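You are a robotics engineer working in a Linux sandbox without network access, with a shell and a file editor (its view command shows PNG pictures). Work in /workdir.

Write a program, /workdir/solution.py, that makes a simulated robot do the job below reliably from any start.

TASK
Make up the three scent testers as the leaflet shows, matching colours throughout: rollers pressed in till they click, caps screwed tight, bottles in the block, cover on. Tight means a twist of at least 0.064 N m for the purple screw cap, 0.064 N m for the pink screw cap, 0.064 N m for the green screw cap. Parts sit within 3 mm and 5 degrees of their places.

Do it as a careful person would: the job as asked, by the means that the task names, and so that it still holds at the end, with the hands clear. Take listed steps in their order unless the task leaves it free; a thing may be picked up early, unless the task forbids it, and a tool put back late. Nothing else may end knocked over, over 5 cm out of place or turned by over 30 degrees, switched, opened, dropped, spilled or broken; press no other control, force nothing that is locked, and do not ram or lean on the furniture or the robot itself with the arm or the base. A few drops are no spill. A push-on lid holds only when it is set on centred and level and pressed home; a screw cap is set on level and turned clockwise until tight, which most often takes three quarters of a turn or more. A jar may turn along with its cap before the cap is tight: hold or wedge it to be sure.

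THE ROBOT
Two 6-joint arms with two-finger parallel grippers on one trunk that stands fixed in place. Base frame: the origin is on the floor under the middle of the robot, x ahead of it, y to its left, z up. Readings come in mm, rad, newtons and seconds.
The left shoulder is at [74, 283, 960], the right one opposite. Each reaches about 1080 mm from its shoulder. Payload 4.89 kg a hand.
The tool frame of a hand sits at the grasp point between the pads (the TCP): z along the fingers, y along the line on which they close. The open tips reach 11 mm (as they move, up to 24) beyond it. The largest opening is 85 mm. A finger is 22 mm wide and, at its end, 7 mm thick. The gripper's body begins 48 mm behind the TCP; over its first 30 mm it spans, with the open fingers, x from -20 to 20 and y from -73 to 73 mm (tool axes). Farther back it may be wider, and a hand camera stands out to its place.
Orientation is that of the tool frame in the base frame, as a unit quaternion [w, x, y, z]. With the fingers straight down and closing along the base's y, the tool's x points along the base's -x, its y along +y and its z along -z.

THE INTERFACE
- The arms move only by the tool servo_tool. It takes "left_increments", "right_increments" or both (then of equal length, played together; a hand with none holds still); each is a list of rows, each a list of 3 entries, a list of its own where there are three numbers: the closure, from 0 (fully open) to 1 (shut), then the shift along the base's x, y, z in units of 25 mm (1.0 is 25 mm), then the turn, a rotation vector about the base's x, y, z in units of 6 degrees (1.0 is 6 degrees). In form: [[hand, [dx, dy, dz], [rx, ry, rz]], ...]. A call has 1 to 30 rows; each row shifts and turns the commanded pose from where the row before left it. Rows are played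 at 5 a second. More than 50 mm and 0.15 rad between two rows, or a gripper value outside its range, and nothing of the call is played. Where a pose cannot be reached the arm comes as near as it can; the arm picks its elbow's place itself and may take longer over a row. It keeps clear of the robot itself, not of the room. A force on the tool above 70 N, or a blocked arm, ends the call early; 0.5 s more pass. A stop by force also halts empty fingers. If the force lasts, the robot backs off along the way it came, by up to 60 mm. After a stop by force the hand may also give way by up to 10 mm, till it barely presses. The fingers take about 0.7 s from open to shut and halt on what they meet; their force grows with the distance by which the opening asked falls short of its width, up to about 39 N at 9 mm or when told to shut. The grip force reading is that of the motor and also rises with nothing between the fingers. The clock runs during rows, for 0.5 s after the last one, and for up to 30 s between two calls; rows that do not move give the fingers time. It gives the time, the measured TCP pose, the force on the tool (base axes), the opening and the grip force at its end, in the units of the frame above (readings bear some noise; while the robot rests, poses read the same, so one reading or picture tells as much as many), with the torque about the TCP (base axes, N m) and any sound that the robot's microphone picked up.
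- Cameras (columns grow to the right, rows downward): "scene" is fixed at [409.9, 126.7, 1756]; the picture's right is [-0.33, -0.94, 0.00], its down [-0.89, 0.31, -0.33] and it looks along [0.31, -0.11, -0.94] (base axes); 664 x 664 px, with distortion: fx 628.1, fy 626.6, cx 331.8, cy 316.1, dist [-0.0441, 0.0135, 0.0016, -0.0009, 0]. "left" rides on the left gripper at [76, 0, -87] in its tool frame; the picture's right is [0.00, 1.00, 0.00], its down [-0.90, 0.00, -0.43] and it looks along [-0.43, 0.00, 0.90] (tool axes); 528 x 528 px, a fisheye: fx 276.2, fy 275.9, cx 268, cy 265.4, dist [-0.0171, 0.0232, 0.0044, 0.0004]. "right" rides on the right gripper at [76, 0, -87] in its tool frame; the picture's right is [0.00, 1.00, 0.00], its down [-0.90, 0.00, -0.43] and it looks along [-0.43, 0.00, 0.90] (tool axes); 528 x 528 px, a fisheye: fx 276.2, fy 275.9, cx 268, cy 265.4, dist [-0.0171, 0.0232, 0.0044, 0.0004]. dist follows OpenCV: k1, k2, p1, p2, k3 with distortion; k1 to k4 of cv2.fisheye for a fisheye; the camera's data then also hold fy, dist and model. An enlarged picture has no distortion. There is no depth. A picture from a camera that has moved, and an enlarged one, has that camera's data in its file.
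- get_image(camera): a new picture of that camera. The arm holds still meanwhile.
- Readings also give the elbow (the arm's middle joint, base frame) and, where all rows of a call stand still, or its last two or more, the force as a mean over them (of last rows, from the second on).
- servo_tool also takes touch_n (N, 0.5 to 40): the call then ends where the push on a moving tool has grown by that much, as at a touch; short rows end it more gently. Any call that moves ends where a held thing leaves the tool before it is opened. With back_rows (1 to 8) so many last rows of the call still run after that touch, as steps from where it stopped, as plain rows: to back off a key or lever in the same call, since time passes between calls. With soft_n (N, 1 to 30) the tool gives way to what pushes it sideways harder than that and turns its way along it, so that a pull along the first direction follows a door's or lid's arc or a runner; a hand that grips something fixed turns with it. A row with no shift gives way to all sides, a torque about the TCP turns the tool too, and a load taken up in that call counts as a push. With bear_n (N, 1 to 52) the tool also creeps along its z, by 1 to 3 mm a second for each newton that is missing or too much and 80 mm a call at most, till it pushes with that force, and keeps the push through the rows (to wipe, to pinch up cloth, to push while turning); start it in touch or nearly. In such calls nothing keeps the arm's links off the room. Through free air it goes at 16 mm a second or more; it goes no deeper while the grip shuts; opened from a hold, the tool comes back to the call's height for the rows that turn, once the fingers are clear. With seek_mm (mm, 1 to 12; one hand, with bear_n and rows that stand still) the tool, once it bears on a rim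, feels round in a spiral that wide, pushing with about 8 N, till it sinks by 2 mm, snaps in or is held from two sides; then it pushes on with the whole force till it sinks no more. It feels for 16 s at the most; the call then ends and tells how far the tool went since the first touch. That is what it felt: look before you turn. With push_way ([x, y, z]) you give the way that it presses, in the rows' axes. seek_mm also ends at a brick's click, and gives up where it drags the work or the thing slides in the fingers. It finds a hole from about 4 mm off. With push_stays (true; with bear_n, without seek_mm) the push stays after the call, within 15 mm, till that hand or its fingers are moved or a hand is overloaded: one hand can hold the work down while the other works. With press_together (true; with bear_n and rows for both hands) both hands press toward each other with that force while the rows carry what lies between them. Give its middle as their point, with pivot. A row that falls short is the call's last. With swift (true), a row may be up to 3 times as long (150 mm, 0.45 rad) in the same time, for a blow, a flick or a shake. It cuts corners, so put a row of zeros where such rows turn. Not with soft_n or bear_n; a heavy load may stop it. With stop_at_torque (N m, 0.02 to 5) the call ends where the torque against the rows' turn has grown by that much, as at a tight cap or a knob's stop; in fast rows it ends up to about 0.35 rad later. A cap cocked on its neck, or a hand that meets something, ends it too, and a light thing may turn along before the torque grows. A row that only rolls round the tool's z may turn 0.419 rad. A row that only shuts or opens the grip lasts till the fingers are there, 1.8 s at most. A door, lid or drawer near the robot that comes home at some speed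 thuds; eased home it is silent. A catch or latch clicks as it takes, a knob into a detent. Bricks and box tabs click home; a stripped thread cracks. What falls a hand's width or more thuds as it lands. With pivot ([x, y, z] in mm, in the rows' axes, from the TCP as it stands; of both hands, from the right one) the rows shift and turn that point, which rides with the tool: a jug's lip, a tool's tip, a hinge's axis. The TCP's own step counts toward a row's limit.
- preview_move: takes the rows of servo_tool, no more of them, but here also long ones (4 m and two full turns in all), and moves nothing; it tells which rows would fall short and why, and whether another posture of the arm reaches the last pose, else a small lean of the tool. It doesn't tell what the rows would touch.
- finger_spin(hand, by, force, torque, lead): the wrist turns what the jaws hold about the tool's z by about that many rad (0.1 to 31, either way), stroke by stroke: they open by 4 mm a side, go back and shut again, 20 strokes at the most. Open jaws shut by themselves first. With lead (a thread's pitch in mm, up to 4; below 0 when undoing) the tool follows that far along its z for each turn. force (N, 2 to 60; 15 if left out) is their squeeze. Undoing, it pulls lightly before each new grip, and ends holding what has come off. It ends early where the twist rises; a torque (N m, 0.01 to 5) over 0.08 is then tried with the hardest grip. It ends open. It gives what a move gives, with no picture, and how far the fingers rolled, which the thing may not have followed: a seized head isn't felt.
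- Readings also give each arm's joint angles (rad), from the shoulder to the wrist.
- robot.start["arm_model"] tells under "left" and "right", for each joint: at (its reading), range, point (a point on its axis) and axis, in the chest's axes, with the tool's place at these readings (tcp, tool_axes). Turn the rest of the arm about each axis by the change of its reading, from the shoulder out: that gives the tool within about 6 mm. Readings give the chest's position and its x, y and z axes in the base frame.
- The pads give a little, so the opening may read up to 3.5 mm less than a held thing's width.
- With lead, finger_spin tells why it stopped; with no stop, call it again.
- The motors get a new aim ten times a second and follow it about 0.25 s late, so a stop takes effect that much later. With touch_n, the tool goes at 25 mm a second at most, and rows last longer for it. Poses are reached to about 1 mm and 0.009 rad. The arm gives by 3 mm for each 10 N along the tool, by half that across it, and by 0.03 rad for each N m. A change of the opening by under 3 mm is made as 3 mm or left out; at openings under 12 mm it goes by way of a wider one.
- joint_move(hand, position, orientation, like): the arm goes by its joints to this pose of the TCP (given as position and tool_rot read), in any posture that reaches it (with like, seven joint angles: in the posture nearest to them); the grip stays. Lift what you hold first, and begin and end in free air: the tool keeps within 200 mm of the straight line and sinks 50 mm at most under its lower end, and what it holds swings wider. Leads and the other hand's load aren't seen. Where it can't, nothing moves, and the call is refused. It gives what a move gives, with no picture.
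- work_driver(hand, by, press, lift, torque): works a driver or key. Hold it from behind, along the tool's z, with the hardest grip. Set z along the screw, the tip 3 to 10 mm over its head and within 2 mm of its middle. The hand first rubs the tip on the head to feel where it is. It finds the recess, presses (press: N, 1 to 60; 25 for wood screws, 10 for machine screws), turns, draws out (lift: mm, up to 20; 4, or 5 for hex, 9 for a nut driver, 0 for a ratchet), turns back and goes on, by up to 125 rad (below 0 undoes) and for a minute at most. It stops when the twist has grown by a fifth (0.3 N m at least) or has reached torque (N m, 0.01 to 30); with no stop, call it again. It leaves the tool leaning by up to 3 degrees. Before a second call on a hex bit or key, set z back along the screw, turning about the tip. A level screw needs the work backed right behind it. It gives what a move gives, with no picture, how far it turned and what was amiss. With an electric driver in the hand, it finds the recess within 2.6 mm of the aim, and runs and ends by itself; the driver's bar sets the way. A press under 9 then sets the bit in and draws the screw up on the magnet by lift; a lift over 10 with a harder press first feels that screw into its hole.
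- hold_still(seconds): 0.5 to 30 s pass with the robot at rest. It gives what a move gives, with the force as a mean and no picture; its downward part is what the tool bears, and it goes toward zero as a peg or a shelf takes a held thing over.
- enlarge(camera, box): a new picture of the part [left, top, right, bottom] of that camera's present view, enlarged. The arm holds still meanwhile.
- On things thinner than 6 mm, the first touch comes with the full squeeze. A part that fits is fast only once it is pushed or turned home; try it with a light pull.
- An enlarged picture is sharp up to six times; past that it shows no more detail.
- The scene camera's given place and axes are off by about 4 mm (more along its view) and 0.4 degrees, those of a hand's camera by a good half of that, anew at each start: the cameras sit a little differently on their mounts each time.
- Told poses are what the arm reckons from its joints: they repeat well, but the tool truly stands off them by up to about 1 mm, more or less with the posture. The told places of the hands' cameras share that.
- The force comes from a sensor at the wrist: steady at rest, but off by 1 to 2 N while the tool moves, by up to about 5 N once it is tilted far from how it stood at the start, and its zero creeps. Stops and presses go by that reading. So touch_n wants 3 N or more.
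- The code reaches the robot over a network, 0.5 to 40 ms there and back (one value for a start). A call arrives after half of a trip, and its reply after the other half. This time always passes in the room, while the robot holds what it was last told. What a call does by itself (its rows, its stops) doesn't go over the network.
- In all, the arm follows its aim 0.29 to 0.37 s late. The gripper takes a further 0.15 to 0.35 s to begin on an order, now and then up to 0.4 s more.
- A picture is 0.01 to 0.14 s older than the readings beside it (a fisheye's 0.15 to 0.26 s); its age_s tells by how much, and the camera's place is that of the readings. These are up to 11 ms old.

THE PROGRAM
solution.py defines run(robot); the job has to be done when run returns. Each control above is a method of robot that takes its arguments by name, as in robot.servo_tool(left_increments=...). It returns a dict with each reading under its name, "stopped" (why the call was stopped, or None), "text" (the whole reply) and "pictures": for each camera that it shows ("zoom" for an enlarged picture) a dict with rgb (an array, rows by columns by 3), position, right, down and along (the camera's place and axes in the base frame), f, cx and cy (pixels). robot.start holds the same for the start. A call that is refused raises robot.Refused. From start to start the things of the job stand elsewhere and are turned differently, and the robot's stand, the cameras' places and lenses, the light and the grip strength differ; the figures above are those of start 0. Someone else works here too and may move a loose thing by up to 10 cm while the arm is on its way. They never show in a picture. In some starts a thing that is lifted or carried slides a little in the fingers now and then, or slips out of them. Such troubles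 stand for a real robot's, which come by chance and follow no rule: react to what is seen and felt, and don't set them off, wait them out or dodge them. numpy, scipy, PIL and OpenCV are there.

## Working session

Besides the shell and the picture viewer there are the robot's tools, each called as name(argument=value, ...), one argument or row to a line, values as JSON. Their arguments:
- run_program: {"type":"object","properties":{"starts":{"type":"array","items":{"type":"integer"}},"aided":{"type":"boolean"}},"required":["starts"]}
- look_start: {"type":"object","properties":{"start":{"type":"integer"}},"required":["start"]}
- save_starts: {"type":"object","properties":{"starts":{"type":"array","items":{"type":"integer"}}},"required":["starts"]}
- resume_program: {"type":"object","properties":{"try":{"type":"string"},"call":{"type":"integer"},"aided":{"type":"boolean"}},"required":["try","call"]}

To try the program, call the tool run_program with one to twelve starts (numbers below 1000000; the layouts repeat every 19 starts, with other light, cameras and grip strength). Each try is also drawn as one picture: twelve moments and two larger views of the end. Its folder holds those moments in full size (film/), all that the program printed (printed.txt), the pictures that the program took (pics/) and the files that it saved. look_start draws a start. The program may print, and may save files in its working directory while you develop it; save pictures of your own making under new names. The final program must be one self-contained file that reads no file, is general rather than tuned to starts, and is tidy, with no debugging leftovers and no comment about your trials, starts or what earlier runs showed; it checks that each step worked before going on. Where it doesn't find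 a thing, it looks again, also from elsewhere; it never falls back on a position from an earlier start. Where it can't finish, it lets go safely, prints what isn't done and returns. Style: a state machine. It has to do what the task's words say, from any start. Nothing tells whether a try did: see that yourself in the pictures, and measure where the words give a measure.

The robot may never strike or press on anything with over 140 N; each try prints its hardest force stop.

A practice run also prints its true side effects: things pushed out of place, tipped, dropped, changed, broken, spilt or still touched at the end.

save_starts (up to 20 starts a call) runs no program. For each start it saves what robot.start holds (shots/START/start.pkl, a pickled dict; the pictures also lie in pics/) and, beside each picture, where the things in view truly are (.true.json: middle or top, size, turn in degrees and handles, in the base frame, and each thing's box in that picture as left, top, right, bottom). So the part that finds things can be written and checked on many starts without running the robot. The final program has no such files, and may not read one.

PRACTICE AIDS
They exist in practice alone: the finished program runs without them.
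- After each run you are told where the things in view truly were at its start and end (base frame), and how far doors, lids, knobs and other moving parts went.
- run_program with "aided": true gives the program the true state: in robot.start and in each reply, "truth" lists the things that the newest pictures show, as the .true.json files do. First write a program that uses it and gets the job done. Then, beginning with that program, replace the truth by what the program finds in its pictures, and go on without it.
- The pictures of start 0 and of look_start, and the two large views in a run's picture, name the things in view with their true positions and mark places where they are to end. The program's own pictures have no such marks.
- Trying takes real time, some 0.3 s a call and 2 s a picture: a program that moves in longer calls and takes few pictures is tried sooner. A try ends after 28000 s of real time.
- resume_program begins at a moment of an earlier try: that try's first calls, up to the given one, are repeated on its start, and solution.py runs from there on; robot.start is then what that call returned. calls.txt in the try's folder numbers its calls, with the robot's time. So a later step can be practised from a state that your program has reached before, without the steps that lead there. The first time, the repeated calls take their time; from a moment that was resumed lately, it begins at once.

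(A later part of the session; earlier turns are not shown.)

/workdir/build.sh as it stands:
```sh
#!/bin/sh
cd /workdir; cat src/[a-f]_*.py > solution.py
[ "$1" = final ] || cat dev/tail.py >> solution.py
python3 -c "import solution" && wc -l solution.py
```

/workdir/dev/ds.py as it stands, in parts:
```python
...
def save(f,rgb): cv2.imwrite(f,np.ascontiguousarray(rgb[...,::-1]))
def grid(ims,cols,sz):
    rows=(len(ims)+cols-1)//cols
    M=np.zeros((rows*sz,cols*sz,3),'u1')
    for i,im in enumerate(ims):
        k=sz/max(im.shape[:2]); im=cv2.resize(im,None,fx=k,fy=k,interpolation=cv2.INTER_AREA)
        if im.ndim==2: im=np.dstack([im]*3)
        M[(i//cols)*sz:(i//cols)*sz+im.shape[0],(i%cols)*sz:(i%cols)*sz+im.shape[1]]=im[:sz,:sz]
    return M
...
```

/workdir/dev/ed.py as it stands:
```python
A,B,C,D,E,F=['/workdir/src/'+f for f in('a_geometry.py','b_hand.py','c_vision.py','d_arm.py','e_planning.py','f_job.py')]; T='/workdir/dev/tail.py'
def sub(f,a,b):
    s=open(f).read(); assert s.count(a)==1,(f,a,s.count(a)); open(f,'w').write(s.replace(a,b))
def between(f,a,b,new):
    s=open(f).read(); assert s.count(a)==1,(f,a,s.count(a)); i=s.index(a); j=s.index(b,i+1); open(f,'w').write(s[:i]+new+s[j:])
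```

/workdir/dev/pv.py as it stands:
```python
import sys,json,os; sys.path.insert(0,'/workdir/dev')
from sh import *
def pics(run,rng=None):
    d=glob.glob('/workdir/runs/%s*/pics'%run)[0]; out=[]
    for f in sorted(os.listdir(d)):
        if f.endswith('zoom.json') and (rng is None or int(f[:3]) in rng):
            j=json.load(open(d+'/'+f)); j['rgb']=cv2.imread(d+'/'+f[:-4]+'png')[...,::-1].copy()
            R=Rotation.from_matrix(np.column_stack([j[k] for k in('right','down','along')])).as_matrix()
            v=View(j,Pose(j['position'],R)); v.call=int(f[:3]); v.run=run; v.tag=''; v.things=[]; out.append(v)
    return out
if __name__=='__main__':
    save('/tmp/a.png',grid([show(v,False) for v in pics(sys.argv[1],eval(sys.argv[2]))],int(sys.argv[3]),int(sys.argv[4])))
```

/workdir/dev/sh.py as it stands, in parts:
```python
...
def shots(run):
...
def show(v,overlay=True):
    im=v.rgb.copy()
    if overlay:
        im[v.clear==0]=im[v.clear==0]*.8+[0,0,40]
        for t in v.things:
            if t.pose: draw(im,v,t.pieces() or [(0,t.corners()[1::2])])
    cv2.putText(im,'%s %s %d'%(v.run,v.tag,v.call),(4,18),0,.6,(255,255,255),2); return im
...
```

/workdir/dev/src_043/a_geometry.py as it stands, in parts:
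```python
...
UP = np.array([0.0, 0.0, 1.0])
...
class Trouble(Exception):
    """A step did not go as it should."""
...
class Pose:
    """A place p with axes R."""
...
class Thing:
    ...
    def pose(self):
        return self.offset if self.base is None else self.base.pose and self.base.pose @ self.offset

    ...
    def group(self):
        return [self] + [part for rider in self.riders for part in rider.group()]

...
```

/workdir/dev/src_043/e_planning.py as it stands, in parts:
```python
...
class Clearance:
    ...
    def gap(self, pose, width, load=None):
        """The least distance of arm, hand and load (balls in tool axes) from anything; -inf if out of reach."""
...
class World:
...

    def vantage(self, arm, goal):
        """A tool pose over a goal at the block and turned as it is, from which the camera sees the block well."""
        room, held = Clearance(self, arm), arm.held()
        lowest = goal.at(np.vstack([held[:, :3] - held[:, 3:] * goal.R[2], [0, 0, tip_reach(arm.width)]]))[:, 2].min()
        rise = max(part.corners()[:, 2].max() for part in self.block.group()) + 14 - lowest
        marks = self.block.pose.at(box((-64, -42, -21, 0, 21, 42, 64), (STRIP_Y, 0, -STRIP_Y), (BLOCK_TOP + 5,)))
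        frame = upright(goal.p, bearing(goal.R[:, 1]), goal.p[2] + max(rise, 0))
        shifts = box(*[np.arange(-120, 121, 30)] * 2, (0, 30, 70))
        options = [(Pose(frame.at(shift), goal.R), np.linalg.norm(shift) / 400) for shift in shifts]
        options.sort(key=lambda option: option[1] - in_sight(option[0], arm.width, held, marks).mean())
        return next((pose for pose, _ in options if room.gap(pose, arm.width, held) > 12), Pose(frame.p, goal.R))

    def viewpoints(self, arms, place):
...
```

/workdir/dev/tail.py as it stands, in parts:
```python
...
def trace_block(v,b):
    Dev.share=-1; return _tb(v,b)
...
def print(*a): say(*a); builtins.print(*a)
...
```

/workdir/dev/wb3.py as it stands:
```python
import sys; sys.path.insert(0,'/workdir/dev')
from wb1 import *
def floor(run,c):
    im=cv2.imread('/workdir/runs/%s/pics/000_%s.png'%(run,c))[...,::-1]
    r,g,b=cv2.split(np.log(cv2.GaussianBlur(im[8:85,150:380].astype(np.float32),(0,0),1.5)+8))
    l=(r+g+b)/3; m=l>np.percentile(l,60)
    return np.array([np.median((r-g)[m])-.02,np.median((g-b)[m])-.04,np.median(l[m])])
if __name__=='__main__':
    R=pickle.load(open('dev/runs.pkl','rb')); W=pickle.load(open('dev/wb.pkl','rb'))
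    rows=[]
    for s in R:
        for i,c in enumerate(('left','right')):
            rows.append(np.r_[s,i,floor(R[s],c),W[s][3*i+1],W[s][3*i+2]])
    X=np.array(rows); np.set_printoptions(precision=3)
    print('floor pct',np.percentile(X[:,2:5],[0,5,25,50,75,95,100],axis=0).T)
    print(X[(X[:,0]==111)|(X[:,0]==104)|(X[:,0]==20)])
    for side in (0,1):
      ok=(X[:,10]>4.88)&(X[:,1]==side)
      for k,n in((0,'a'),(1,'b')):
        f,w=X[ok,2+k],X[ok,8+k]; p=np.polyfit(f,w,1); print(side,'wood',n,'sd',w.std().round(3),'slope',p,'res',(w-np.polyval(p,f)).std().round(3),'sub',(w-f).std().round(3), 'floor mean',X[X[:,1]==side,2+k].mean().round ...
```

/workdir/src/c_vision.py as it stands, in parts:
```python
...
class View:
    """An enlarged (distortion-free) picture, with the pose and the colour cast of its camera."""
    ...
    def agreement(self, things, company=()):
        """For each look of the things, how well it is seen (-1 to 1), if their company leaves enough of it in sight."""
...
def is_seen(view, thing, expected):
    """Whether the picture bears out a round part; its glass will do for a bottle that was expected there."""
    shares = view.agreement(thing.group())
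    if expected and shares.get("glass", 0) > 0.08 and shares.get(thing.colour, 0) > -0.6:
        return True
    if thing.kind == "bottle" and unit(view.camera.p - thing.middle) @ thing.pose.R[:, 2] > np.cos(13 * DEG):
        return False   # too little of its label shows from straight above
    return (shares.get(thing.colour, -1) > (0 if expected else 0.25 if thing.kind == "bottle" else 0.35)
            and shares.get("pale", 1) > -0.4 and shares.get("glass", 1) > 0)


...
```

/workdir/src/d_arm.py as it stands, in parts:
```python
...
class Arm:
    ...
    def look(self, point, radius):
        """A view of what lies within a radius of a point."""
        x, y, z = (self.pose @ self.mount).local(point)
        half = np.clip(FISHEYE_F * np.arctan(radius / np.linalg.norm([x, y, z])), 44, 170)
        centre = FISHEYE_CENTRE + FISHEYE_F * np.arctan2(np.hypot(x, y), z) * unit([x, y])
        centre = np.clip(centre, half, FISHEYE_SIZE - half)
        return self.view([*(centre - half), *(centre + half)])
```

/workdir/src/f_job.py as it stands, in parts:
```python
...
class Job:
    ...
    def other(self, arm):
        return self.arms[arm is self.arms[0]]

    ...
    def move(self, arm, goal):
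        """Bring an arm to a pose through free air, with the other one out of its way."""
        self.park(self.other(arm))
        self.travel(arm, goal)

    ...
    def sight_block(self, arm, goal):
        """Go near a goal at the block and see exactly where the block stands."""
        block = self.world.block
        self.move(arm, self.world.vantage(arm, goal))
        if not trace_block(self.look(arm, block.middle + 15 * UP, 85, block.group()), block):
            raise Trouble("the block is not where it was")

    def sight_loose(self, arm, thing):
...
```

```bash
cd /workdir && cat > dev/wb5.py <<'E'
import sys; sys.path.insert(0,'/workdir/dev')
from wb3 import *
from collections import defaultdict
def job(run):
    casts=[(np.array([.02,.04])+.75*(floor(run,c)[:2]-[.053,.129])).tolist() for c in ('left','right')]
    out=[]
    try: S=shots(run)
    except Exception: return out
    for v in S:
        if v.tag not in('block','loose','sight_block','sight_loose'): continue
        # which arm: the elbow side is not stored, so take the cast that leaves the bench's hue most usual
        out.append((run,v.call,v.tag))
    return out
if __name__=='__main__':
    runs=[os.path.basename(os.path.dirname(p)) for p in sorted(glob.glob('runs/*/shots.pkl'))]
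    print(len(runs),runs[-70:])
    S=shots(runs[-20]); print(Counter(v.tag for v in S))
E
python3 dev/wb5.py | cut -c1-1500; sed -n 60,125p dev/tail.py | cut -c1-220
```

```text
69 ['016_start0', '017_start0', '017_start1', '017_start11', '018_start0', '019_start1', '019_start2', '019_start3', '019_start4', '019_start5', '019_start6', '022_start5', '023_start1', '023_start2', '023_start5', '024_start2', '024_start3', '024_start4', '024_start6', '026_start10', '026_start11', '026_start12', '026_start7', '026_start8', '026_start9', '027_start15', '028_start0', '028_start13', '028_start14', '028_start16', '028_start17', '028_start18', '029_start15', '029_start8', '030_start16', '030_start17', '030_start18', '031_start19', '031_start20', '031_start21', '031_start22', '031_start23', '031_start24', '031_start25', '031_start26', '031_start27', '031_start28', '032_start22', '032_start29', '032_start30', '032_start31', '032_start32', '032_start33', '032_start34', '032_start35', '032_start36', '032_start37', '033_start38', '033_start41', '033_start45', '037_start107', '038_start107', '039_start42', '039_start47', '040_start47', '040_start50', '041_start47', '041_start52', '042_start52']
Counter({'block': 22, 'lifted': 13, 'held': 13, 'loose': 10})
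        r=None
        try:
            r=f(job,*a,**k); return r
        finally:
            if after: after(job,r,*a)
    setattr(Job,name,g)
def a_block(job,r,arm,goal):
    b=job.world.block; keep('block',Dev.view,b.group(),arm)
    say('  block',b.pose.p[:2],'%.1f'%(bearing(b.pose.R[:,0])/DEG),'z %.1f'%(b.pose.p[2]-750),err(b)[:-7],'%.2f'%Dev.share)
def a_loose(job,r,arm,t):
    keep('loose',Dev.view,t.group(),arm); say('  hover',t,err(t),{k[:2]:round(float(v),2) for k,v in Dev.view.agreement([t]).items()},end_contrast(Dev.view,t) if t.kind=='cap' else '')
def a_search(job,r):
    say('searched; missing',[str(t) for t in job.missing])
    for t in job.world.things:
        T=Dev.truth.get(tname(t))
        if T and t.pose and t.base is None:
            Dev.fresh.add(tname(t)); e=err(t)
            if np.linalg.norm((t.middle-T['centre'])[:2])>3 or abs(float(e.split()[-3]))>12: say('      ',t,e)
def a_lower(job,r,arm,goal,depth):
    say('  lowered',arm.pose.p-goal.p,'F',arm.force)
def b_lower(job,arm,goal,depth):
    held(arm,'held')
def held(arm,tag):
    t=arm.load; v=arm.look(t.middle,50 if t.colour else 110); keep(tag,v,t.group(),arm)
    T=Dev.truth.get(tname(t)); say('  '+tag,err(t),'tool',T and arm.pose.R.T@(T['centre']-t.middle),'w',arm.width,'F',arm.force)
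wrapm('deliver',before=lambda job:held(job.holder,'lifted'))
wrapm('sight_block',a_block); wrapm('sight_loose',a_loose); wrapm('search',a_search); wrapm('lower',a_lower,b_lower)
wrapm('scan',lambda job,r,arm:None)
wrapm('survey',lambda job,r:say('survey',job.world.edge,job.world.leaflet and job.world.leaflet.p))
wrapm('calibrate',lambda job,r:say('calibrated',[(a.mount.p-CAMERA.p,turn_between(CAMERA.R,a.mount.R)/DEG) for a in job.arms]))
wrapm('fetch',before=lambda job:say('FETCH',job.plan.thing,job.plan.arm.name,job.plan.grip.lean,"endwise"*(job.plan.grip.attitude[0]!=0)+str(job.plan.grip.aside or ''),'%.0f'%job.plan.score,'' if job.plan.seat.base else 
wrapm('grasp',lambda job,r,arm,goal,*a:say('  grasp',arm.width,arm.pose.p-goal.p))
wrapm('press',lambda job,r,t:say('PRESSED',t))
wrapm('screw',lambda job,r,t:say('SCREWED',t,t.offset.p))
wrapm('tighten',lambda job,r:say('TIGHTENED'))
_play=Arm.play
def play(arm,steps,**k):
    r=_play(arm,steps,**k)
    if 'bear_n' in k: say('   bore',k['bear_n'],'z %.1f'%arm.pose.p[2],arm.force,arm.twist)
    Dev.tw.append(arm.twist); return r
Dev.tw=[]; Arm.play=play
wrapm('twist',lambda job,r,*a:say('  twist',r,Dev.tw),lambda job,*a:Dev.tw.clear())
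_init=Job.__init__
def init(job,robot): _init(job,robot); Dev.job=job
Job.__init__=init
_run=run; SETBACKS=7
def run(robot):
    t0=time.process_time()
    try: _run(Spy(robot))
    finally:
        say('cpu %.0f'%(time.process_time()-t0),Dev.job.setbacks); pickle.dump(Dev.shots,open('shots.pkl','wb')); open('log.txt','w').write('\n'.join(LOG)+'\n')
_pin=pinpoint
def pinpoint(views,t,near,co):
    t0=time.process_time(); r=_pin(views,t,near,co); T=Dev.truth.get(tname(t))
    Dev.studies.append(dict(call=Dev.calls,near=near,truth=dict(Dev.truth),thing=[(x.kind,x.colour,(x.offset.p,x.offset.R),x.base and str(x.base)) for x in t.group()],
        views=[dict(png=cv2.imencode('.jpg',v.rgb,[1,97])[1],f=v.f,centre=v.centre,camera=(v.camera.p,v.camera.R),clear=np.packbits(v.clear)) for v in views]))
    pickle.dump(Dev.studies,open('studies.pkl','wb'))
    say('  PINPOINT',t,int(r),'perched',t.perched,t.middle,'tilt %.0f yaw %.0f'%(np.arccos(t.pose.R[2,2])/DEG,bearing(t.pose.R[:,2])/DEG),'truth',T and (T['centre'],T['tilt'],T['yaw']),[round(float(v.agreement(t.group())
    return r
Dev.studies=[]
_ev=evidence
def evidence(views,t):
    r=_ev(views,t)
    if t.base and r: say('  PINPOINT seat',int(r))
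    return r
```

```bash
cd /workdir && cat > dev/wb5.py <<'E'
import sys,re; sys.path.insert(0,'/workdir/dev')
from wb3 import *
from collections import defaultdict
def job(run):
    casts={c:(np.array([.02,.04])+.75*(floor(run,c)[:2]-[.053,.129])).tolist() for c in ('left','right')}
    F=[(int(m[1]),m[2]) for m in re.finditer(r'#(\d+) FETCH .*? (left|right)',open('runs/%s/log.txt'%run).read())]
    out=[]; S=shots(run)
    for v,nxt in zip(S,S[1:]):
        if not(v.tag=='loose' and nxt.tag=='lifted' or v.tag=='block' and nxt.tag=='held'): continue
        arm=[a for c,a in F if c<=v.call][-1]; r=[]
        if not v.things[0].pose: continue
        for cast in((.02,.04),casts[arm]):
            w=View(dict(rgb=v.rgb,f=v.f,cx=v.centre[0],cy=v.centre[1]),v.camera,cast); w.clear=v.clear
            r.append(w.agreement(v.things))
        out+=[((v.things[0].kind,k),r[0][k],r[1][k],run,v.call) for k in r[0]]
    return out
if __name__=='__main__':
    runs=[os.path.basename(os.path.dirname(p)) for p in sorted(glob.glob('runs/0[23]*/shots.pkl'))]
    runs=[r for r in runs if '026'<=r<'034']
    with Pool(2) as p: O=sum(p.map(job,runs),[])
    D=defaultdict(list)
    for k,a,b,*_ in O: D[k].append((a,b))
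    np.set_printoptions(precision=2)
    for k in sorted(D):
        X=np.array(D[k]); print(k,len(X),np.percentile(X[:,0],[0,5,50]),'->',np.percentile(X[:,1],[0,5,50]),'worst change %.2f'%(X[:,1]-X[:,0]).min())
E
OMP_NUM_THREADS=1 python3 dev/wb5.py
```

```text
('block', 'glass') 1 [-0.28 -0.28 -0.28] -> [-0.26 -0.26 -0.26] worst change 0.02
('block', 'green') 424 [0.18 0.66 0.81] -> [0.15 0.68 0.81] worst change -0.11
('block', 'pink') 423 [-0.27  0.47  0.69] -> [-0.29  0.48  0.7 ] worst change -0.15
('block', 'purple') 437 [-0.12  0.42  0.68] -> [-0.09  0.48  0.68] worst change -0.24
('bottle', 'glass') 124 [0.03 0.17 0.3 ] -> [0.03 0.17 0.3 ] worst change -0.06
('bottle', 'green') 38 [0.21 0.48 0.66] -> [0.18 0.49 0.66] worst change -0.07
('bottle', 'pink') 43 [0.1  0.72 0.85] -> [-0.01  0.79  0.84] worst change -0.11
('bottle', 'purple') 40 [-0.09  0.21  0.58] -> [0.05 0.42 0.56] worst change -0.10
('cap', 'green') 41 [0.83 0.88 0.92] -> [0.85 0.88 0.92] worst change -0.03
('cap', 'pink') 47 [0.88 0.92 0.98] -> [0.89 0.94 0.98] worst change -0.02
('cap', 'purple') 49 [0.69 0.73 0.94] -> [0.73 0.75 0.93] worst change -0.07
('roller', 'green') 47 [0.57 0.64 0.83] -> [0.57 0.65 0.83] worst change -0.09
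('roller', 'pale') 143 [-0.16  0.21  0.77] -> [-0.31  0.11  0.79] worst change -0.32
('roller', 'pink') 53 [0.76 0.83 0.94] -> [0.8  0.83 0.95] worst change -0.09
('roller', 'purple') 44 [0.62 0.73 0.86] -> [0.74 0.77 0.85] worst change -0.08
```

```bash
cd /workdir && cat >> dev/wb5.py <<'E'
    P=sorted([o for o in O if o[0]==('roller','pale')],key=lambda o:o[2])[:8]; print([(round(o[1],2),round(o[2],2),o[3],o[4]) for o in P])
    save('/tmp/a.png',grid([show(v) for o in P for v in shots(o[3]) if v.call==o[4] and v.tag=='loose'],4,280))
E
OMP_NUM_THREADS=1 python3 dev/wb5.py | tail -1 | sed 's/np.float64//g'
```

```text
[((-0.16), (-0.31), '032_start31', 223), ((-0.15), (-0.15), '033_start38', 330), ((0.2), (-0.13), '031_start20', 144), ((-0.09), (-0.12), '033_start38', 111), ((-0.04), (-0.03), '033_start41', 240), ((0.0), (0.01), '033_start38', 279), ((0.03), (0.04), '026_start12', 191), ((0.11), (0.09), '033_start41', 274)]
```

View /tmp/a.png

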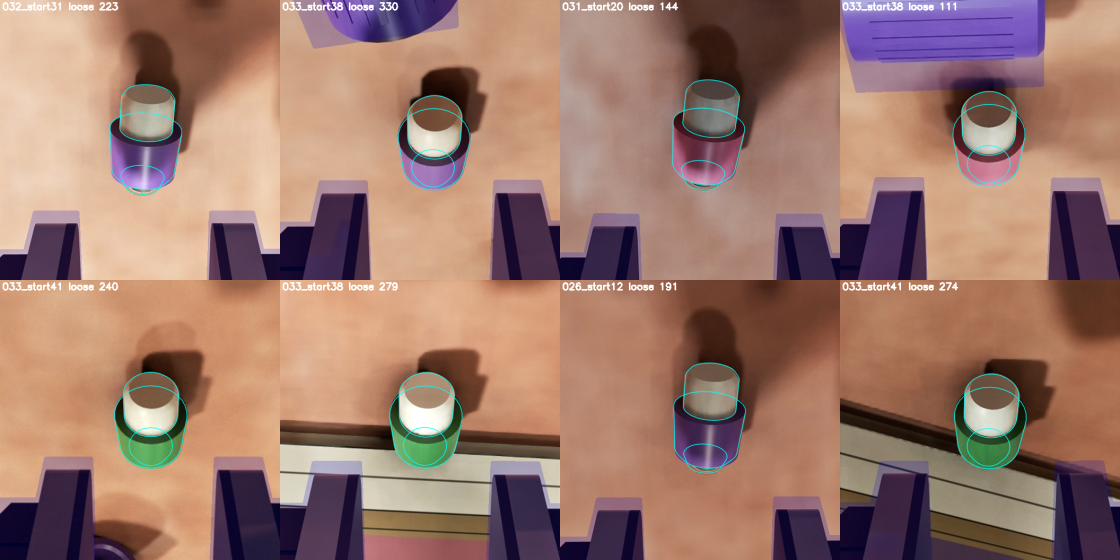

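```bash
cd /workdir && python3 - <<'E'
exec(open('/workdir/dev/ed.py').read())
sub(C,'''and shares.get("pale", 1) > -0.4 and''','''and shares.get("pale", 1) > (-0.7 if expected else -0.4) and''')
sub(E,'''    def vantage(self, arm, goal):
        """A tool pose over a goal at the block and turned as it is, from which the camera sees the block well."""''','''    def vantage(self, arm, goal, tried):
        """A new tool pose over a goal at the block and turned as it is, from which the camera sees the block well."""''')
sub(E,'''        return next((pose for pose, _ in options if room.gap(pose, arm.width, held) > 12), Pose(frame.p, goal.R))
''','''        fresh = (pose for pose, _ in options if all(np.linalg.norm(pose.p - other.p) > 65 for other in tried))
        return next((pose for pose in fresh if room.gap(pose, arm.width, held) > 12), Pose(frame.p, goal.R))
''')
sub(F,'''        """Go near a goal at the block and see exactly where the block stands."""
        block = self.world.block
        self.move(arm, self.world.vantage(arm, goal))
        if not trace_block(self.look(arm, block.middle + 15 * UP, 85, block.group()), block):
            raise Trouble("the block is not where it was")
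''','''        """Go near a goal at the block and see exactly where the block stands, from a second place if need be."""
        block, tried = self.world.block, []
        for _ in range(2):
            tried.append(self.world.vantage(arm, goal, tried))
            self.move(arm, tried[-1])
            if trace_block(self.look(arm, block.middle + 15 * UP, 85, block.group()), block):
                return
        raise Trouble("the block is not where it was")
''')
E
grep -n "vantage" src/*.py dev/m1.py dev/tail.py | cut -c1-120; awk 'length>120' src/*.py; ./build.sh
```

```text
src/e_planning.py:262:    def vantage(self, arm, goal, tried):
src/f_job.py:64:            tried.append(self.world.vantage(arm, goal, tried))
1952 solution.py
```

run_program(
  starts=[111,115],
  aided=true,
)

```text
start 111: the program ran to its end; ended at 967 s after 546 calls; force stops 0; side effects: none; picture: runs/045_start111/film.png
truly, at the start (base frame, mm): tester block middle [695.0, 33.0, 765.0], turned 39.0 degrees; purple tester bottle middle [630.0, 136.0, 779.0], turned 150.0 degrees; pink tester bottle middle [668.0, 255.0, 779.0], turned 80.0 degrees; green tester bottle middle [587.0, -13.0, 779.0], turned 172.0 degrees; clear cover middle [697.0, 365.0, 789.0], turned -98.0 degrees; purple roller middle [599.0, -67.0, 757.0], turned 143.0 degrees; purple screw cap middle [736.0, 173.0, 761.0], turned -126.0 degrees; pink roller middle [801.0, -185.0, 757.0], turned 21.0 degrees; pink screw cap middle [640.0, -135.0, 761.0], turned -32.0 degrees; green roller middle [589.0, -165.0, 757.0], turned -137.0 degrees; green screw cap middle [700.0, -244.0, 761.0], turned 82.0 degrees; roller rack middle [750.0, -140.0, 756.0], turned -90.0 degrees; leaflet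 middle [884.0, 60.0, 870.0], turned -90.0 degrees; record card middle [948.0, 314.0, 751.0], turned -88.0 degrees; paper straw middle [960.0, 478.0, 756.0], turned 176.0 degrees; instruction card middle [984.0, 463.0, 752.0], turned -90.0 degrees
truly, at the end (base frame, mm): tester block middle [696.0, 34.0, 765.0], turned 39.0 degrees; purple tester bottle middle [664.0, 7.0, 787.0], turned 8.0 degrees; pink tester bottle middle [697.0, 34.0, 787.0], turned -121.0 degrees; green tester bottle middle [729.0, 61.0, 787.0], turned 36.0 degrees; clear cover middle [697.0, 34.0, 805.0], turned -141.0 degrees; purple roller middle [664.0, 7.0, 820.0], turned 166.0 degrees; purple screw cap middle [664.0, 7.0, 820.0], turned -47.0 degrees; pink roller middle [697.0, 34.0, 820.0], turned 162.0 degrees; pink screw cap middle [697.0, 34.0, 820.0], turned -96.0 degrees; green roller middle [729.0, 61.0, 820.0], turned -44.0 degrees; green screw cap middle [729.0, 61.0, 820.0], turned -96.0 degrees
The three testers are made up.

start 115: the program ran to its end; ended at 941 s after 525 calls; force stops 0; side effects: none; picture: runs/045_start115/film.png
truly, at the start (base frame, mm): tester block middle [824.0, 46.0, 765.0], turned -169.0 degrees; purple tester bottle middle [760.0, 145.0, 779.0], turned -144.0 degrees; pink tester bottle middle [862.0, 382.0, 779.0], turned 124.0 degrees; green tester bottle middle [762.0, -135.0, 779.0], turned -83.0 degrees; clear cover middle [789.0, 268.0, 789.0], turned -109.0 degrees; purple roller middle [803.0, -124.0, 757.0], turned -172.0 degrees; purple screw cap middle [794.0, -344.0, 761.0], turned -146.0 degrees; pink roller middle [878.0, -362.0, 757.0], turned -9.0 degrees; pink screw cap middle [813.0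, -287.0, 761.0], turned -70.0 degrees; green roller middle [848.0, -98.0, 757.0], turned 167.0 degrees; green screw cap middle [881.0, -45.0, 761.0], turned 37.0 degrees; roller rack middle [900.0, -190.0, 756.0], turned -90.0 degrees
truly, at the end (base frame, mm): tester block middle [823.0, 46.0, 765.0], turned -170.0 degrees; purple tester bottle middle [864.0, 54.0, 787.0], turned 55.0 degrees; pink tester bottle middle [823.0, 47.0, 787.0], turned -3.0 degrees; green tester bottle middle [781.0, 39.0, 787.0], turned 160.0 degrees; clear cover middle [824.0, 47.0, 805.0], turned -170.0 degrees; purple roller middle [864.0, 54.0, 820.0], turned -24.0 degrees; purple screw cap middle [864.0, 54.0, 820.0], turned -18.0 degrees; pink roller middle [823.0, 47.0, 820.0], turned -174.0 degrees; pink screw cap middle [823.0, 47.0, 820.0], turned -105.0 degrees; green roller middle [781.0, 39.0, 820.0], turned 165.0 degrees; green screw cap middle [781.0, 39.0, 820.0], turned -139.0 degrees
The three testers are made up.
```

```bash
cd /workdir && ./build.sh final && cp solution.py dev/final_046.py && rm -rf dev/src_046 && cp -r src dev/src_046 && grep -E "twist" runs/045_start111/log.txt | cut -c1-200 | tail -3
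```

```text
1828 solution.py
 517 #307   twist True [0.02, 0.09, 0.1, 0.1, 0.12, 0.15, 0.14, 0.14, 0.13, 0.31]
 692 #394   twist True [0.01, 0.1, 0.11, 0.12, 0.12, 0.14, 0.15, 0.15, 0.31]
 883 #498   twist True [0.02, 0.09, 0.11, 0.12, 0.12, 0.14, 0.15, 0.15, 0.15, 0.31]
```

run_program(
  starts=[120,121,122,123,124,125,126,127,128,129],
)

```text
start 120: the program ran to its end; ended at 1065 s after 575 calls; force stops 0; side effects: none; picture: runs/046_start120/film.png
truly, at the start (base frame, mm): tester block middle [889.0, 61.0, 765.0], turned 93.0 degrees; purple tester bottle middle [803.0, 40.0, 779.0], turned 84.0 degrees; pink tester bottle middle [780.0, 154.0, 779.0], turned -8.0 degrees; green tester bottle middle [748.0, 38.0, 779.0], turned 90.0 degrees; clear cover middle [906.0, 339.0, 789.0], turned -176.0 degrees; purple roller middle [754.0, -36.0, 757.0], turned -82.0 degrees; purple screw cap middle [850.0, -55.0, 761.0], turned -124.0 degrees; pink roller middle [803.0, -18.0, 757.0], turned 176.0 degrees; pink screw cap middle [768.0, -157.0, 761.0], turned 19.0 degrees; green roller middle [807.0, 95.0, 757.0], turned -8.0 degrees; green screw cap middle [791.0, -274.0, 761.0], turned 133.0 degrees
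truly, at the end (base frame, mm): tester block middle [867.0, 83.0, 765.0], turned 92.0 degrees; purple tester bottle middle [869.0, 41.0, 787.0], turned -24.0 degrees; pink tester bottle middle [867.0, 83.0, 787.0], turned -155.0 degrees; green tester bottle middle [866.0, 125.0, 787.0], turned -33.0 degrees; clear cover middle [868.0, 83.0, 805.0], turned 92.0 degrees; purple roller middle [869.0, 41.0, 820.0], turned 168.0 degrees; purple screw cap middle [869.0, 41.0, 820.0], turned -19.0 degrees; pink roller middle [867.0, 83.0, 820.0], turned 154.0 degrees; pink screw cap middle [867.0, 83.0, 820.0], turned -28.0 degrees; green roller middle [866.0, 125.0, 820.0], turned 104.0 degrees; green screw cap middle [866.0, 125.0, 820.0], turned -42.0 degrees
truly, parts that move: spray button slides from 0 (shut) to 4 (open) mm: -0 at the start, -0 to -0 on the way, -0 at the end
Trouble: the green roller slipped out of the fingers
The three testers are made up.

start 121: the program ran to its end; ended at 849 s after 462 calls; force stops 0; side effects: none; picture: runs/046_start121/film.png
truly, at the start (base frame, mm): tester block middle [795.0, -8.0, 765.0], turned -86.0 degrees; purple tester bottle middle [676.0, 299.0, 779.0], turned -71.0 degrees; pink tester bottle middle [712.0, 189.0, 779.0], turned -120.0 degrees; green tester bottle middle [667.0, -80.0, 779.0], turned 56.0 degrees; clear cover middle [768.0, 360.0, 789.0], turned 91.0 degrees; purple roller middle [687.0, -189.0, 757.0], turned -160.0 degrees; purple screw cap middle [680.0, -132.0, 761.0], turned 29.0 degrees; pink roller middle [799.0, 131.0, 757.0], turned 141.0 degrees; pink screw cap middle [677.0, -246.0, 761.0], turned 6.0 degrees; green roller middle [733.0, -201.0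, 757.0], turned -77.0 degrees; green screw cap middle [720.0, 112.0, 761.0], turned -17.0 degrees; roller rack middle [800.0, -190.0, 756.0], turned -90.0 degrees
truly, at the end (base frame, mm): tester block middle [796.0, -5.0, 765.0], turned -87.0 degrees; purple tester bottle middle [793.0, 37.0, 787.0], turned 136.0 degrees; pink tester bottle middle [795.0, -5.0, 787.0], turned 103.0 degrees; green tester bottle middle [798.0, -47.0, 787.0], turned -84.0 degrees; clear cover middle [797.0, -5.0, 805.0], turned -87.0 degrees; purple roller middle [793.0, 37.0, 820.0], turned -37.0 degrees; purple screw cap middle [793.0, 37.0, 820.0], turned 143.0 degrees; pink screw cap middle [795.0, -5.0, 820.0], turned 159.0 degrees; green roller middle [798.0, -47.0, 820.0], turned 134.0 degrees; green screw cap middle [798.0, -47.0, 820.0], turned -53.0 degrees
The three testers are made up.

start 122: the program ran to its end; ended at 964 s after 522 calls; force stops 0; side effects: none; picture: runs/046_start122/film.png
truly, at the start (base frame, mm): tester block middle [842.0, 140.0, 765.0], turned 20.0 degrees; purple tester bottle middle [832.0, -12.0, 779.0], turned -161.0 degrees; pink tester bottle middle [784.0, 283.0, 779.0], turned 134.0 degrees; green tester bottle middle [719.0, 175.0, 779.0], turned 69.0 degrees; clear cover middle [832.0, 469.0, 789.0], turned 13.0 degrees; purple roller middle [740.0, -165.0, 757.0], turned 38.0 degrees; purple screw cap middle [733.0, 43.0, 761.0], turned 66.0 degrees; pink roller middle [851.0, 301.0, 757.0], turned -150.0 degrees; pink screw cap middle [831.0, -129.0, 761.0], turned 35.0 degrees; green roller middle [821.0, -74.0, 757.0], turned 103.0 degrees; green screw cap middle [789.0, 231.0, 761.0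], turned 72.0 degrees
truly, at the end (base frame, mm): tester block middle [845.0, 141.0, 765.0], turned 19.0 degrees; purple tester bottle middle [805.0, 127.0, 787.0], turned 74.0 degrees; pink tester bottle middle [845.0, 140.0, 787.0], turned -4.0 degrees; green tester bottle middle [884.0, 154.0, 787.0], turned -49.0 degrees; clear cover middle [846.0, 141.0, 805.0], turned 19.0 degrees; purple roller middle [805.0, 127.0, 820.0], turned 155.0 degrees; purple screw cap middle [805.0, 127.0, 820.0], turned -156.0 degrees; pink roller middle [845.0, 140.0, 820.0], turned -59.0 degrees; pink screw cap middle [845.0, 140.0, 820.0], turned -152.0 degrees; green roller middle [884.0, 154.0, 820.0], turned 102.0 degrees; green screw cap middle [884.0, 154.0, 820.0], turned 146.0 degrees
truly, parts that move: spray button slides from 0 (shut) to 4 (open) mm: -0 at the start, -0 to -0 on the way, -0 at the end
Trouble: the green roller is not where it was
Trouble: the pink cap slipped out of the fingers
The three testers are made up.

start 123: the program ran to its end; ended at 847 s after 454 calls; force stops 0; side effects: none; picture: runs/046_start123/film.png
truly, at the start (base frame, mm): tester block middle [825.0, 130.0, 765.0], turned 99.0 degrees; purple tester bottle middle [748.0, -22.0, 779.0], turned -177.0 degrees; pink tester bottle middle [794.0, -2.0, 779.0], turned 65.0 degrees; green tester bottle middle [858.0, -51.0, 779.0], turned -45.0 degrees; clear cover middle [771.0, 272.0, 789.0], turned 20.0 degrees; purple roller middle [747.0, -89.0, 757.0], turned -44.0 degrees; purple screw cap middle [727.0, -299.0, 761.0], turned -111.0 degrees; pink roller middle [705.0, -404.0, 757.0], turned -47.0 degrees; pink screw cap middle [799.0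, -68.0, 761.0], turned 27.0 degrees; green roller middle [679.0, -231.0, 757.0], turned -95.0 degrees; green screw cap middle [712.0, 51.0, 761.0], turned 47.0 degrees; roller rack middle [850.0, -240.0, 756.0], turned -90.0 degrees
truly, at the end (base frame, mm): tester block middle [826.0, 128.0, 765.0], turned 98.0 degrees; purple tester bottle middle [832.0, 87.0, 787.0], turned 57.0 degrees; pink tester bottle middle [826.0, 128.0, 787.0], turned -85.0 degrees; green tester bottle middle [820.0, 170.0, 787.0], turned 76.0 degrees; clear cover middle [827.0, 129.0, 805.0], turned -82.0 degrees; purple roller middle [832.0, 87.0, 820.0], turned 169.0 degrees; purple screw cap middle [832.0, 87.0, 820.0], turned -14.0 degrees; pink roller middle [826.0, 128.0, 820.0], turned 142.0 degrees; pink screw cap middle [826.0, 128.0, 820.0], turned -38.0 degrees; green roller middle [820.0, 170.0, 820.0], turned 157.0 degrees; green screw cap middle [820.0, 170.0, 820.0], turned 123.0 degrees
truly, parts that move: spray button slides from 0 (shut) to 4 (open) mm: -0 at the start, -0 to -0 on the way, -0 at the end
The three testers are made up.

start 124: the program ran to its end; ended at 984 s after 524 calls; force stops 0; side effects: none; picture: runs/046_start124/film.png
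truly, at the start (base frame, mm): tester block middle [883.0, 47.0, 765.0], turned 80.0 degrees; purple tester bottle middle [809.0, 101.0, 779.0], turned -2.0 degrees; pink tester bottle middle [807.0, 197.0, 779.0], turned 10.0 degrees; green tester bottle middle [876.0, 158.0, 779.0], turned -62.0 degrees; clear cover middle [896.0, 309.0, 789.0], turned 26.0 degrees; purple roller middle [947.0, -87.0, 757.0], turned 156.0 degrees; purple screw cap middle [960.0, -289.0, 761.0], turned -72.0 degrees; pink roller middle [820.0, -131.0, 757.0], turned -174.0 degrees; pink screw cap middle [804.0, -193.0, 761.0], turned 141.0 degrees; green roller middle [896.0, -255.0, 757.0], turned 173.0 degrees; green screw cap middle [956.0, 14.0, 761.0], turned -36.0 degrees
truly, at the end (base frame, mm): tester block middle [865.0, 47.0, 765.0], turned 68.0 degrees; purple tester bottle middle [849.0, 8.0, 787.0], turned -118.0 degrees; pink tester bottle middle [865.0, 47.0, 787.0], turned -91.0 degrees; green tester bottle middle [881.0, 87.0, 787.0], turned -154.0 degrees; clear cover middle [866.0, 47.0, 805.0], turned 68.0 degrees; purple roller middle [849.0, 8.0, 820.0], turned 166.0 degrees; purple screw cap middle [849.0, 8.0, 820.0], turned -12.0 degrees; pink roller middle [865.0, 47.0, 820.0], turned 107.0 degrees; pink screw cap middle [865.0, 47.0, 820.0], turned -53.0 degrees; green roller middle [881.0, 87.0, 820.0], turned 53.0 degrees; green screw cap middle [881.0, 87.0, 820.0], turned 139.0 degrees
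truly, parts that move: spray button slides from 0 (shut) to 4 (open) mm: -0 at the start, -0 to -0 on the way, -0 at the end
Trouble: the pink roller is not where it was
The three testers are made up.

start 125: the program ran to its end; ended at 857 s after 463 calls; force stops 0; side effects: none; picture: runs/046_start125/film.png
truly, at the start (base frame, mm): tester block middle [841.0, 126.0, 765.0], turned -65.0 degrees; purple tester bottle middle [748.0, 209.0, 779.0], turned -175.0 degrees; pink tester bottle middle [734.0, 322.0, 779.0], turned -141.0 degrees; green tester bottle middle [871.0, 520.0, 779.0], turned -45.0 degrees; clear cover middle [824.0, 307.0, 789.0], turned -89.0 degrees; purple roller middle [877.0, 14.0, 757.0], turned 71.0 degrees; purple screw cap middle [836.0, -105.0, 761.0], turned -27.0 degrees; pink roller middle [749.0, -226.0, 757.0], turned 178.0 degrees; pink screw cap middle [756.0, -143.0, 761.0], turned -18.0 degrees; green roller middle [797.0, -15.0, 757.0], turned -150.0 degrees; green screw cap middle [714.0, 28.0, 761.0], turned 118.0 degrees; roller rack middle [900.0, -90.0, 756.0], turned -90.0 degrees
truly, at the end (base frame, mm): tester block middle [843.0, 126.0, 765.0], turned -66.0 degrees; purple tester bottle middle [825.0, 164.0, 787.0], turned 71.0 degrees; pink tester bottle middle [843.0, 125.0, 787.0], turned 66.0 degrees; green tester bottle middle [860.0, 88.0, 787.0], turned 172.0 degrees; clear cover middle [844.0, 125.0, 805.0], turned 115.0 degrees; purple roller middle [825.0, 164.0, 820.0], turned 89.0 degrees; purple screw cap middle [825.0, 164.0, 820.0], turned 142.0 degrees; pink roller middle [843.0, 125.0, 820.0], turned 57.0 degrees; pink screw cap middle [843.0, 125.0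, 820.0], turned 159.0 degrees; green roller middle [860.0, 88.0, 820.0], turned 165.0 degrees; green screw cap middle [860.0, 88.0, 820.0], turned -16.0 degrees
truly, parts that move: spray button slides from 0 (shut) to 4 (open) mm: -0 at the start, -0 to -0 on the way, -0 at the end
The three testers are made up.

start 126: the program ran to its end; ended at 931 s after 520 calls; force stops 0; side effects: none; picture: runs/046_start126/film.png
truly, at the start (base frame, mm): tester block middle [753.0, -33.0, 765.0], turned 176.0 degrees; purple tester bottle middle [671.0, 51.0, 779.0], turned 15.0 degrees; pink tester bottle middle [794.0, 127.0, 779.0], turned -86.0 degrees; green tester bottle middle [683.0, 173.0, 779.0], turned -164.0 degrees; clear cover middle [726.0, 258.0, 789.0], turned -22.0 degrees; purple roller middle [794.0, -314.0, 757.0], turned -10.0 degrees; purple screw cap middle [669.0, -237.0, 761.0], turned -177.0 degrees; pink roller middle [835.0, -226.0, 757.0], turned -122.0 degrees; pink screw cap middle [649.0, -128.0, 761.0], turned -104.0 degrees; green roller middle [647.0, -12.0, 757.0], turned -118.0 degrees; green screw cap middle [740.0, 67.0, 761.0], turned -91.0 degrees; roller rack middle [800.0, -190.0, 756.0], turned -90.0 degrees; paper straw middle [1010.0, 428.0, 756.0], turned 176.0 degrees; record card middle [998.0, 264.0, 751.0], turned -88.0 degrees
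truly, at the end (base frame, mm): tester block middle [754.0, -33.0, 765.0], turned 175.0 degrees; purple tester bottle middle [796.0, -37.0, 787.0], turned -129.0 degrees; pink tester bottle middle [755.0, -33.0, 787.0], turned 121.0 degrees; green tester bottle middle [712.0, -30.0, 787.0], turned 48.0 degrees; clear cover middle [755.0, -33.0, 805.0], turned -4.0 degrees; purple roller middle [796.0, -37.0, 820.0], turned 154.0 degrees; purple screw cap middle [796.0, -37.0, 820.0], turned -25.0 degrees; pink roller middle [755.0, -33.0, 820.0], turned 131.0 degrees; pink screw cap middle [755.0, -33.0, 820.0], turned -137.0 degrees; green roller middle [712.0, -30.0, 820.0], turned 169.0 degrees; green screw cap middle [712.0, -30.0, 820.0], turned -117.0 degrees
The three testers are made up.

start 127: the program ran to its end; ended at 857 s after 468 calls; force stops 0; side effects: none; picture: runs/046_start127/film.png
truly, at the start (base frame, mm): tester block middle [805.0, 137.0, 765.0], turned -80.0 degrees; purple tester bottle middle [696.0, 129.0, 779.0], turned -33.0 degrees; pink tester bottle middle [737.0, 247.0, 779.0], turned 54.0 degrees; green tester bottle middle [670.0, 260.0, 779.0], turned 5.0 degrees; clear cover middle [801.0, 363.0, 789.0], turned -51.0 degrees; purple roller middle [723.0, 62.0, 757.0], turned -174.0 degrees; purple screw cap middle [736.0, 13.0, 761.0], turned -7.0 degrees; pink roller middle [738.0, 113.0, 757.0], turned -100.0 degrees; pink screw cap middle [873.0, -205.0, 761.0], turned 121.0 degrees; green roller middle [780.0, -164.0, 757.0], turned 5.0 degrees; green screw cap middle [746.0, -269.0, 761.0], turned -67.0 degrees; roller rack middle [850.0, -90.0, 756.0], turned -90.0 degrees; leaflet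 middle [984.0, 110.0, 870.0], turned -90.0 degrees; record card middle [1048.0, 364.0, 751.0], turned -88.0 degrees
truly, at the end (base frame, mm): tester block middle [806.0, 137.0, 765.0], turned -81.0 degrees; purple tester bottle middle [799.0, 178.0, 787.0], turned -144.0 degrees; pink tester bottle middle [806.0, 137.0, 787.0], turned -106.0 degrees; green tester bottle middle [814.0, 96.0, 787.0], turned -140.0 degrees; clear cover middle [807.0, 136.0, 805.0], turned -80.0 degrees; purple roller middle [799.0, 178.0, 820.0], turned 23.0 degrees; purple screw cap middle [799.0, 178.0, 820.0], turned 169.0 degrees; pink roller middle [806.0, 137.0, 820.0], turned -21.0 degrees; pink screw cap middle [806.0, 137.0, 820.0], turned -33.0 degrees; green roller middle [814.0, 96.0, 820.0], turned 132.0 degrees; green screw cap middle [814.0, 96.0, 820.0], turned -17.0 degrees
The three testers are made up.

start 128: the program ran to its end; ended at 914 s after 490 calls; force stops 0; side effects: none; picture: runs/046_start128/film.png
truly, at the start (base frame, mm): tester block middle [824.0, -66.0, 765.0], turned 108.0 degrees; purple tester bottle middle [733.0, 116.0, 779.0], turned 173.0 degrees; pink tester bottle middle [842.0, 261.0, 779.0], turned 64.0 degrees; green tester bottle middle [740.0, 260.0, 779.0], turned 143.0 degrees; clear cover middle [825.0, 120.0, 789.0], turned -123.0 degrees; purple roller middle [691.0, -176.0, 757.0], turned 95.0 degrees; purple screw cap middle [770.0, -275.0, 761.0], turned 47.0 degrees; pink roller middle [702.0, -108.0, 757.0], turned 14.0 degrees; pink screw cap middle [734.0, -439.0, 761.0], turned 179.0 degrees; green roller middle [680.0, -303.0, 757.0], turned 87.0 degrees; green screw cap middle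 [731.0, -359.0, 761.0], turned -57.0 degrees; roller rack middle [850.0, -290.0, 756.0], turned -90.0 degrees
truly, at the end (base frame, mm): tester block middle [825.0, -65.0, 765.0], turned 108.0 degrees; purple tester bottle middle [837.0, -104.0, 787.0], turned 46.0 degrees; pink tester bottle middle [825.0, -64.0, 787.0], turned 36.0 degrees; green tester bottle middle [811.0, -25.0, 787.0], turned -13.0 degrees; clear cover middle [826.0, -66.0, 805.0], turned -72.0 degrees; purple roller middle [837.0, -104.0, 820.0], turned 166.0 degrees; purple screw cap middle [837.0, -104.0, 820.0], turned -6.0 degrees; pink roller middle [825.0, -64.0, 820.0], turned -153.0 degrees; pink screw cap middle [825.0, -64.0, 820.0], turned 12.0 degrees; green roller middle [811.0, -25.0, 820.0], turned 152.0 degrees; green screw cap middle [811.0, -25.0, 820.0], turned -28.0 degrees
The three testers are made up.

start 129: the program ran to its end; ended at 1210 s after 635 calls; force stops 0; side effects: none; picture: runs/046_start129/film.png
truly, at the start (base frame, mm): tester block middle [795.0, 24.0, 765.0], turned 172.0 degrees; purple tester bottle middle [829.0, 117.0, 779.0], turned 21.0 degrees; pink tester bottle middle [771.0, 291.0, 779.0], turned -152.0 degrees; green tester bottle middle [744.0, -57.0, 779.0], turned -133.0 degrees; clear cover middle [872.0, 302.0, 789.0], turned 117.0 degrees; purple roller middle [763.0, -162.0, 757.0], turned -109.0 degrees; purple screw cap middle [811.0, -205.0, 761.0], turned 55.0 degrees; pink roller middle [785.0, 225.0, 757.0], turned 14.0 degrees; pink screw cap middle [899.0, -39.0, 761.0], turned -1.0 degrees; green roller middle [845.0, -137.0, 757.0], turned 130.0 degrees; green screw cap middle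 [836.0, -65.0, 761.0], turned 89.0 degrees
truly, at the end (base frame, mm): tester block middle [794.0, 23.0, 765.0], turned 172.0 degrees; purple tester bottle middle [836.0, 17.0, 787.0], turned -116.0 degrees; pink tester bottle middle [793.0, 23.0, 787.0], turned 51.0 degrees; green tester bottle middle [753.0, 28.0, 787.0], turned 94.0 degrees; clear cover middle [795.0, 22.0, 805.0], turned 172.0 degrees; purple roller middle [836.0, 17.0, 820.0], turned 149.0 degrees; purple screw cap middle [836.0, 17.0, 820.0], turned -48.0 degrees; pink roller middle [793.0, 23.0, 820.0], turned -137.0 degrees; pink screw cap middle [793.0, 23.0, 820.0], turned -164.0 degrees; green roller middle [753.0, 28.0, 820.0], turned 131.0 degrees; green screw cap middle [753.0, 28.0, 820.0], turned -154.0 degrees
Trouble: the pink roller is not where it was
Trouble: the green roller slipped out of the fingers
Trouble: the green roller slipped out of the fingers
Trouble: the pink cap keeps lying otherwise than thought
The three testers are made up.
```

```bash
cd /workdir && python3 - <<'E'
import sys; sys.path.insert(0,'dev')
from pv import *
for run in ('046_start129','046_start121'):
    V=pics(run); print(run,[(v.call,int(v.f/100)) for v in V][-48:])
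V=pics('046_start129'); cl=[v for v in V if v.f>900][-18:]
W=[v for v in pics('046_start121') if v.f<900][-14:-8]
save('/tmp/a.png',grid([show(v,False) for v in cl+W],6,230))
E
```

```text
046_start129 [(296, 5), (300, 12), (303, 15), (315, 3), (316, 9), (317, 14), (318, 14), (319, 15), (321, 3), (324, 3), (325, 9), (330, 5), (333, 5), (337, 5), (340, 12), (345, 3), (346, 9), (347, 15), (348, 14), (349, 15), (351, 3), (354, 3), (355, 9), (360, 5), (363, 5), (367, 5), (371, 12), (376, 15), (384, 5), (396, 6), (408, 12), (417, 8), (429, 7), (450, 4), (481, 6), (493, 12), (502, 7), (515, 5), (538, 5), (568, 8), (578, 12), (586, 7), (599, 4), (622, 6), (653, 7), (666, 4), (674, 5), (675, 2)]
046_start121 [(26, 9), (29, 3), (30, 9), (31, 7), (32, 7), (33, 14), (34, 15), (35, 14), (38, 3), (39, 15), (43, 3), (44, 12), (45, 14), (46, 9), (47, 12), (51, 9), (61, 4), (81, 9), (91, 5), (104, 9), (113, 5), (125, 15), (135, 7), (149, 5), (160, 15), (170, 7), (182, 5), (192, 15), (202, 8), (214, 5), (225, 12), (234, 7), (248, 5), (271, 5), (305, 6), (316, 12), (324, 7), (335, 5), (356, 4), (388, 8), (400, 12), (408, 8), (420, 5), (442, 5), (473, 7), (485, 4), (494, 5), (495, 2)]
```

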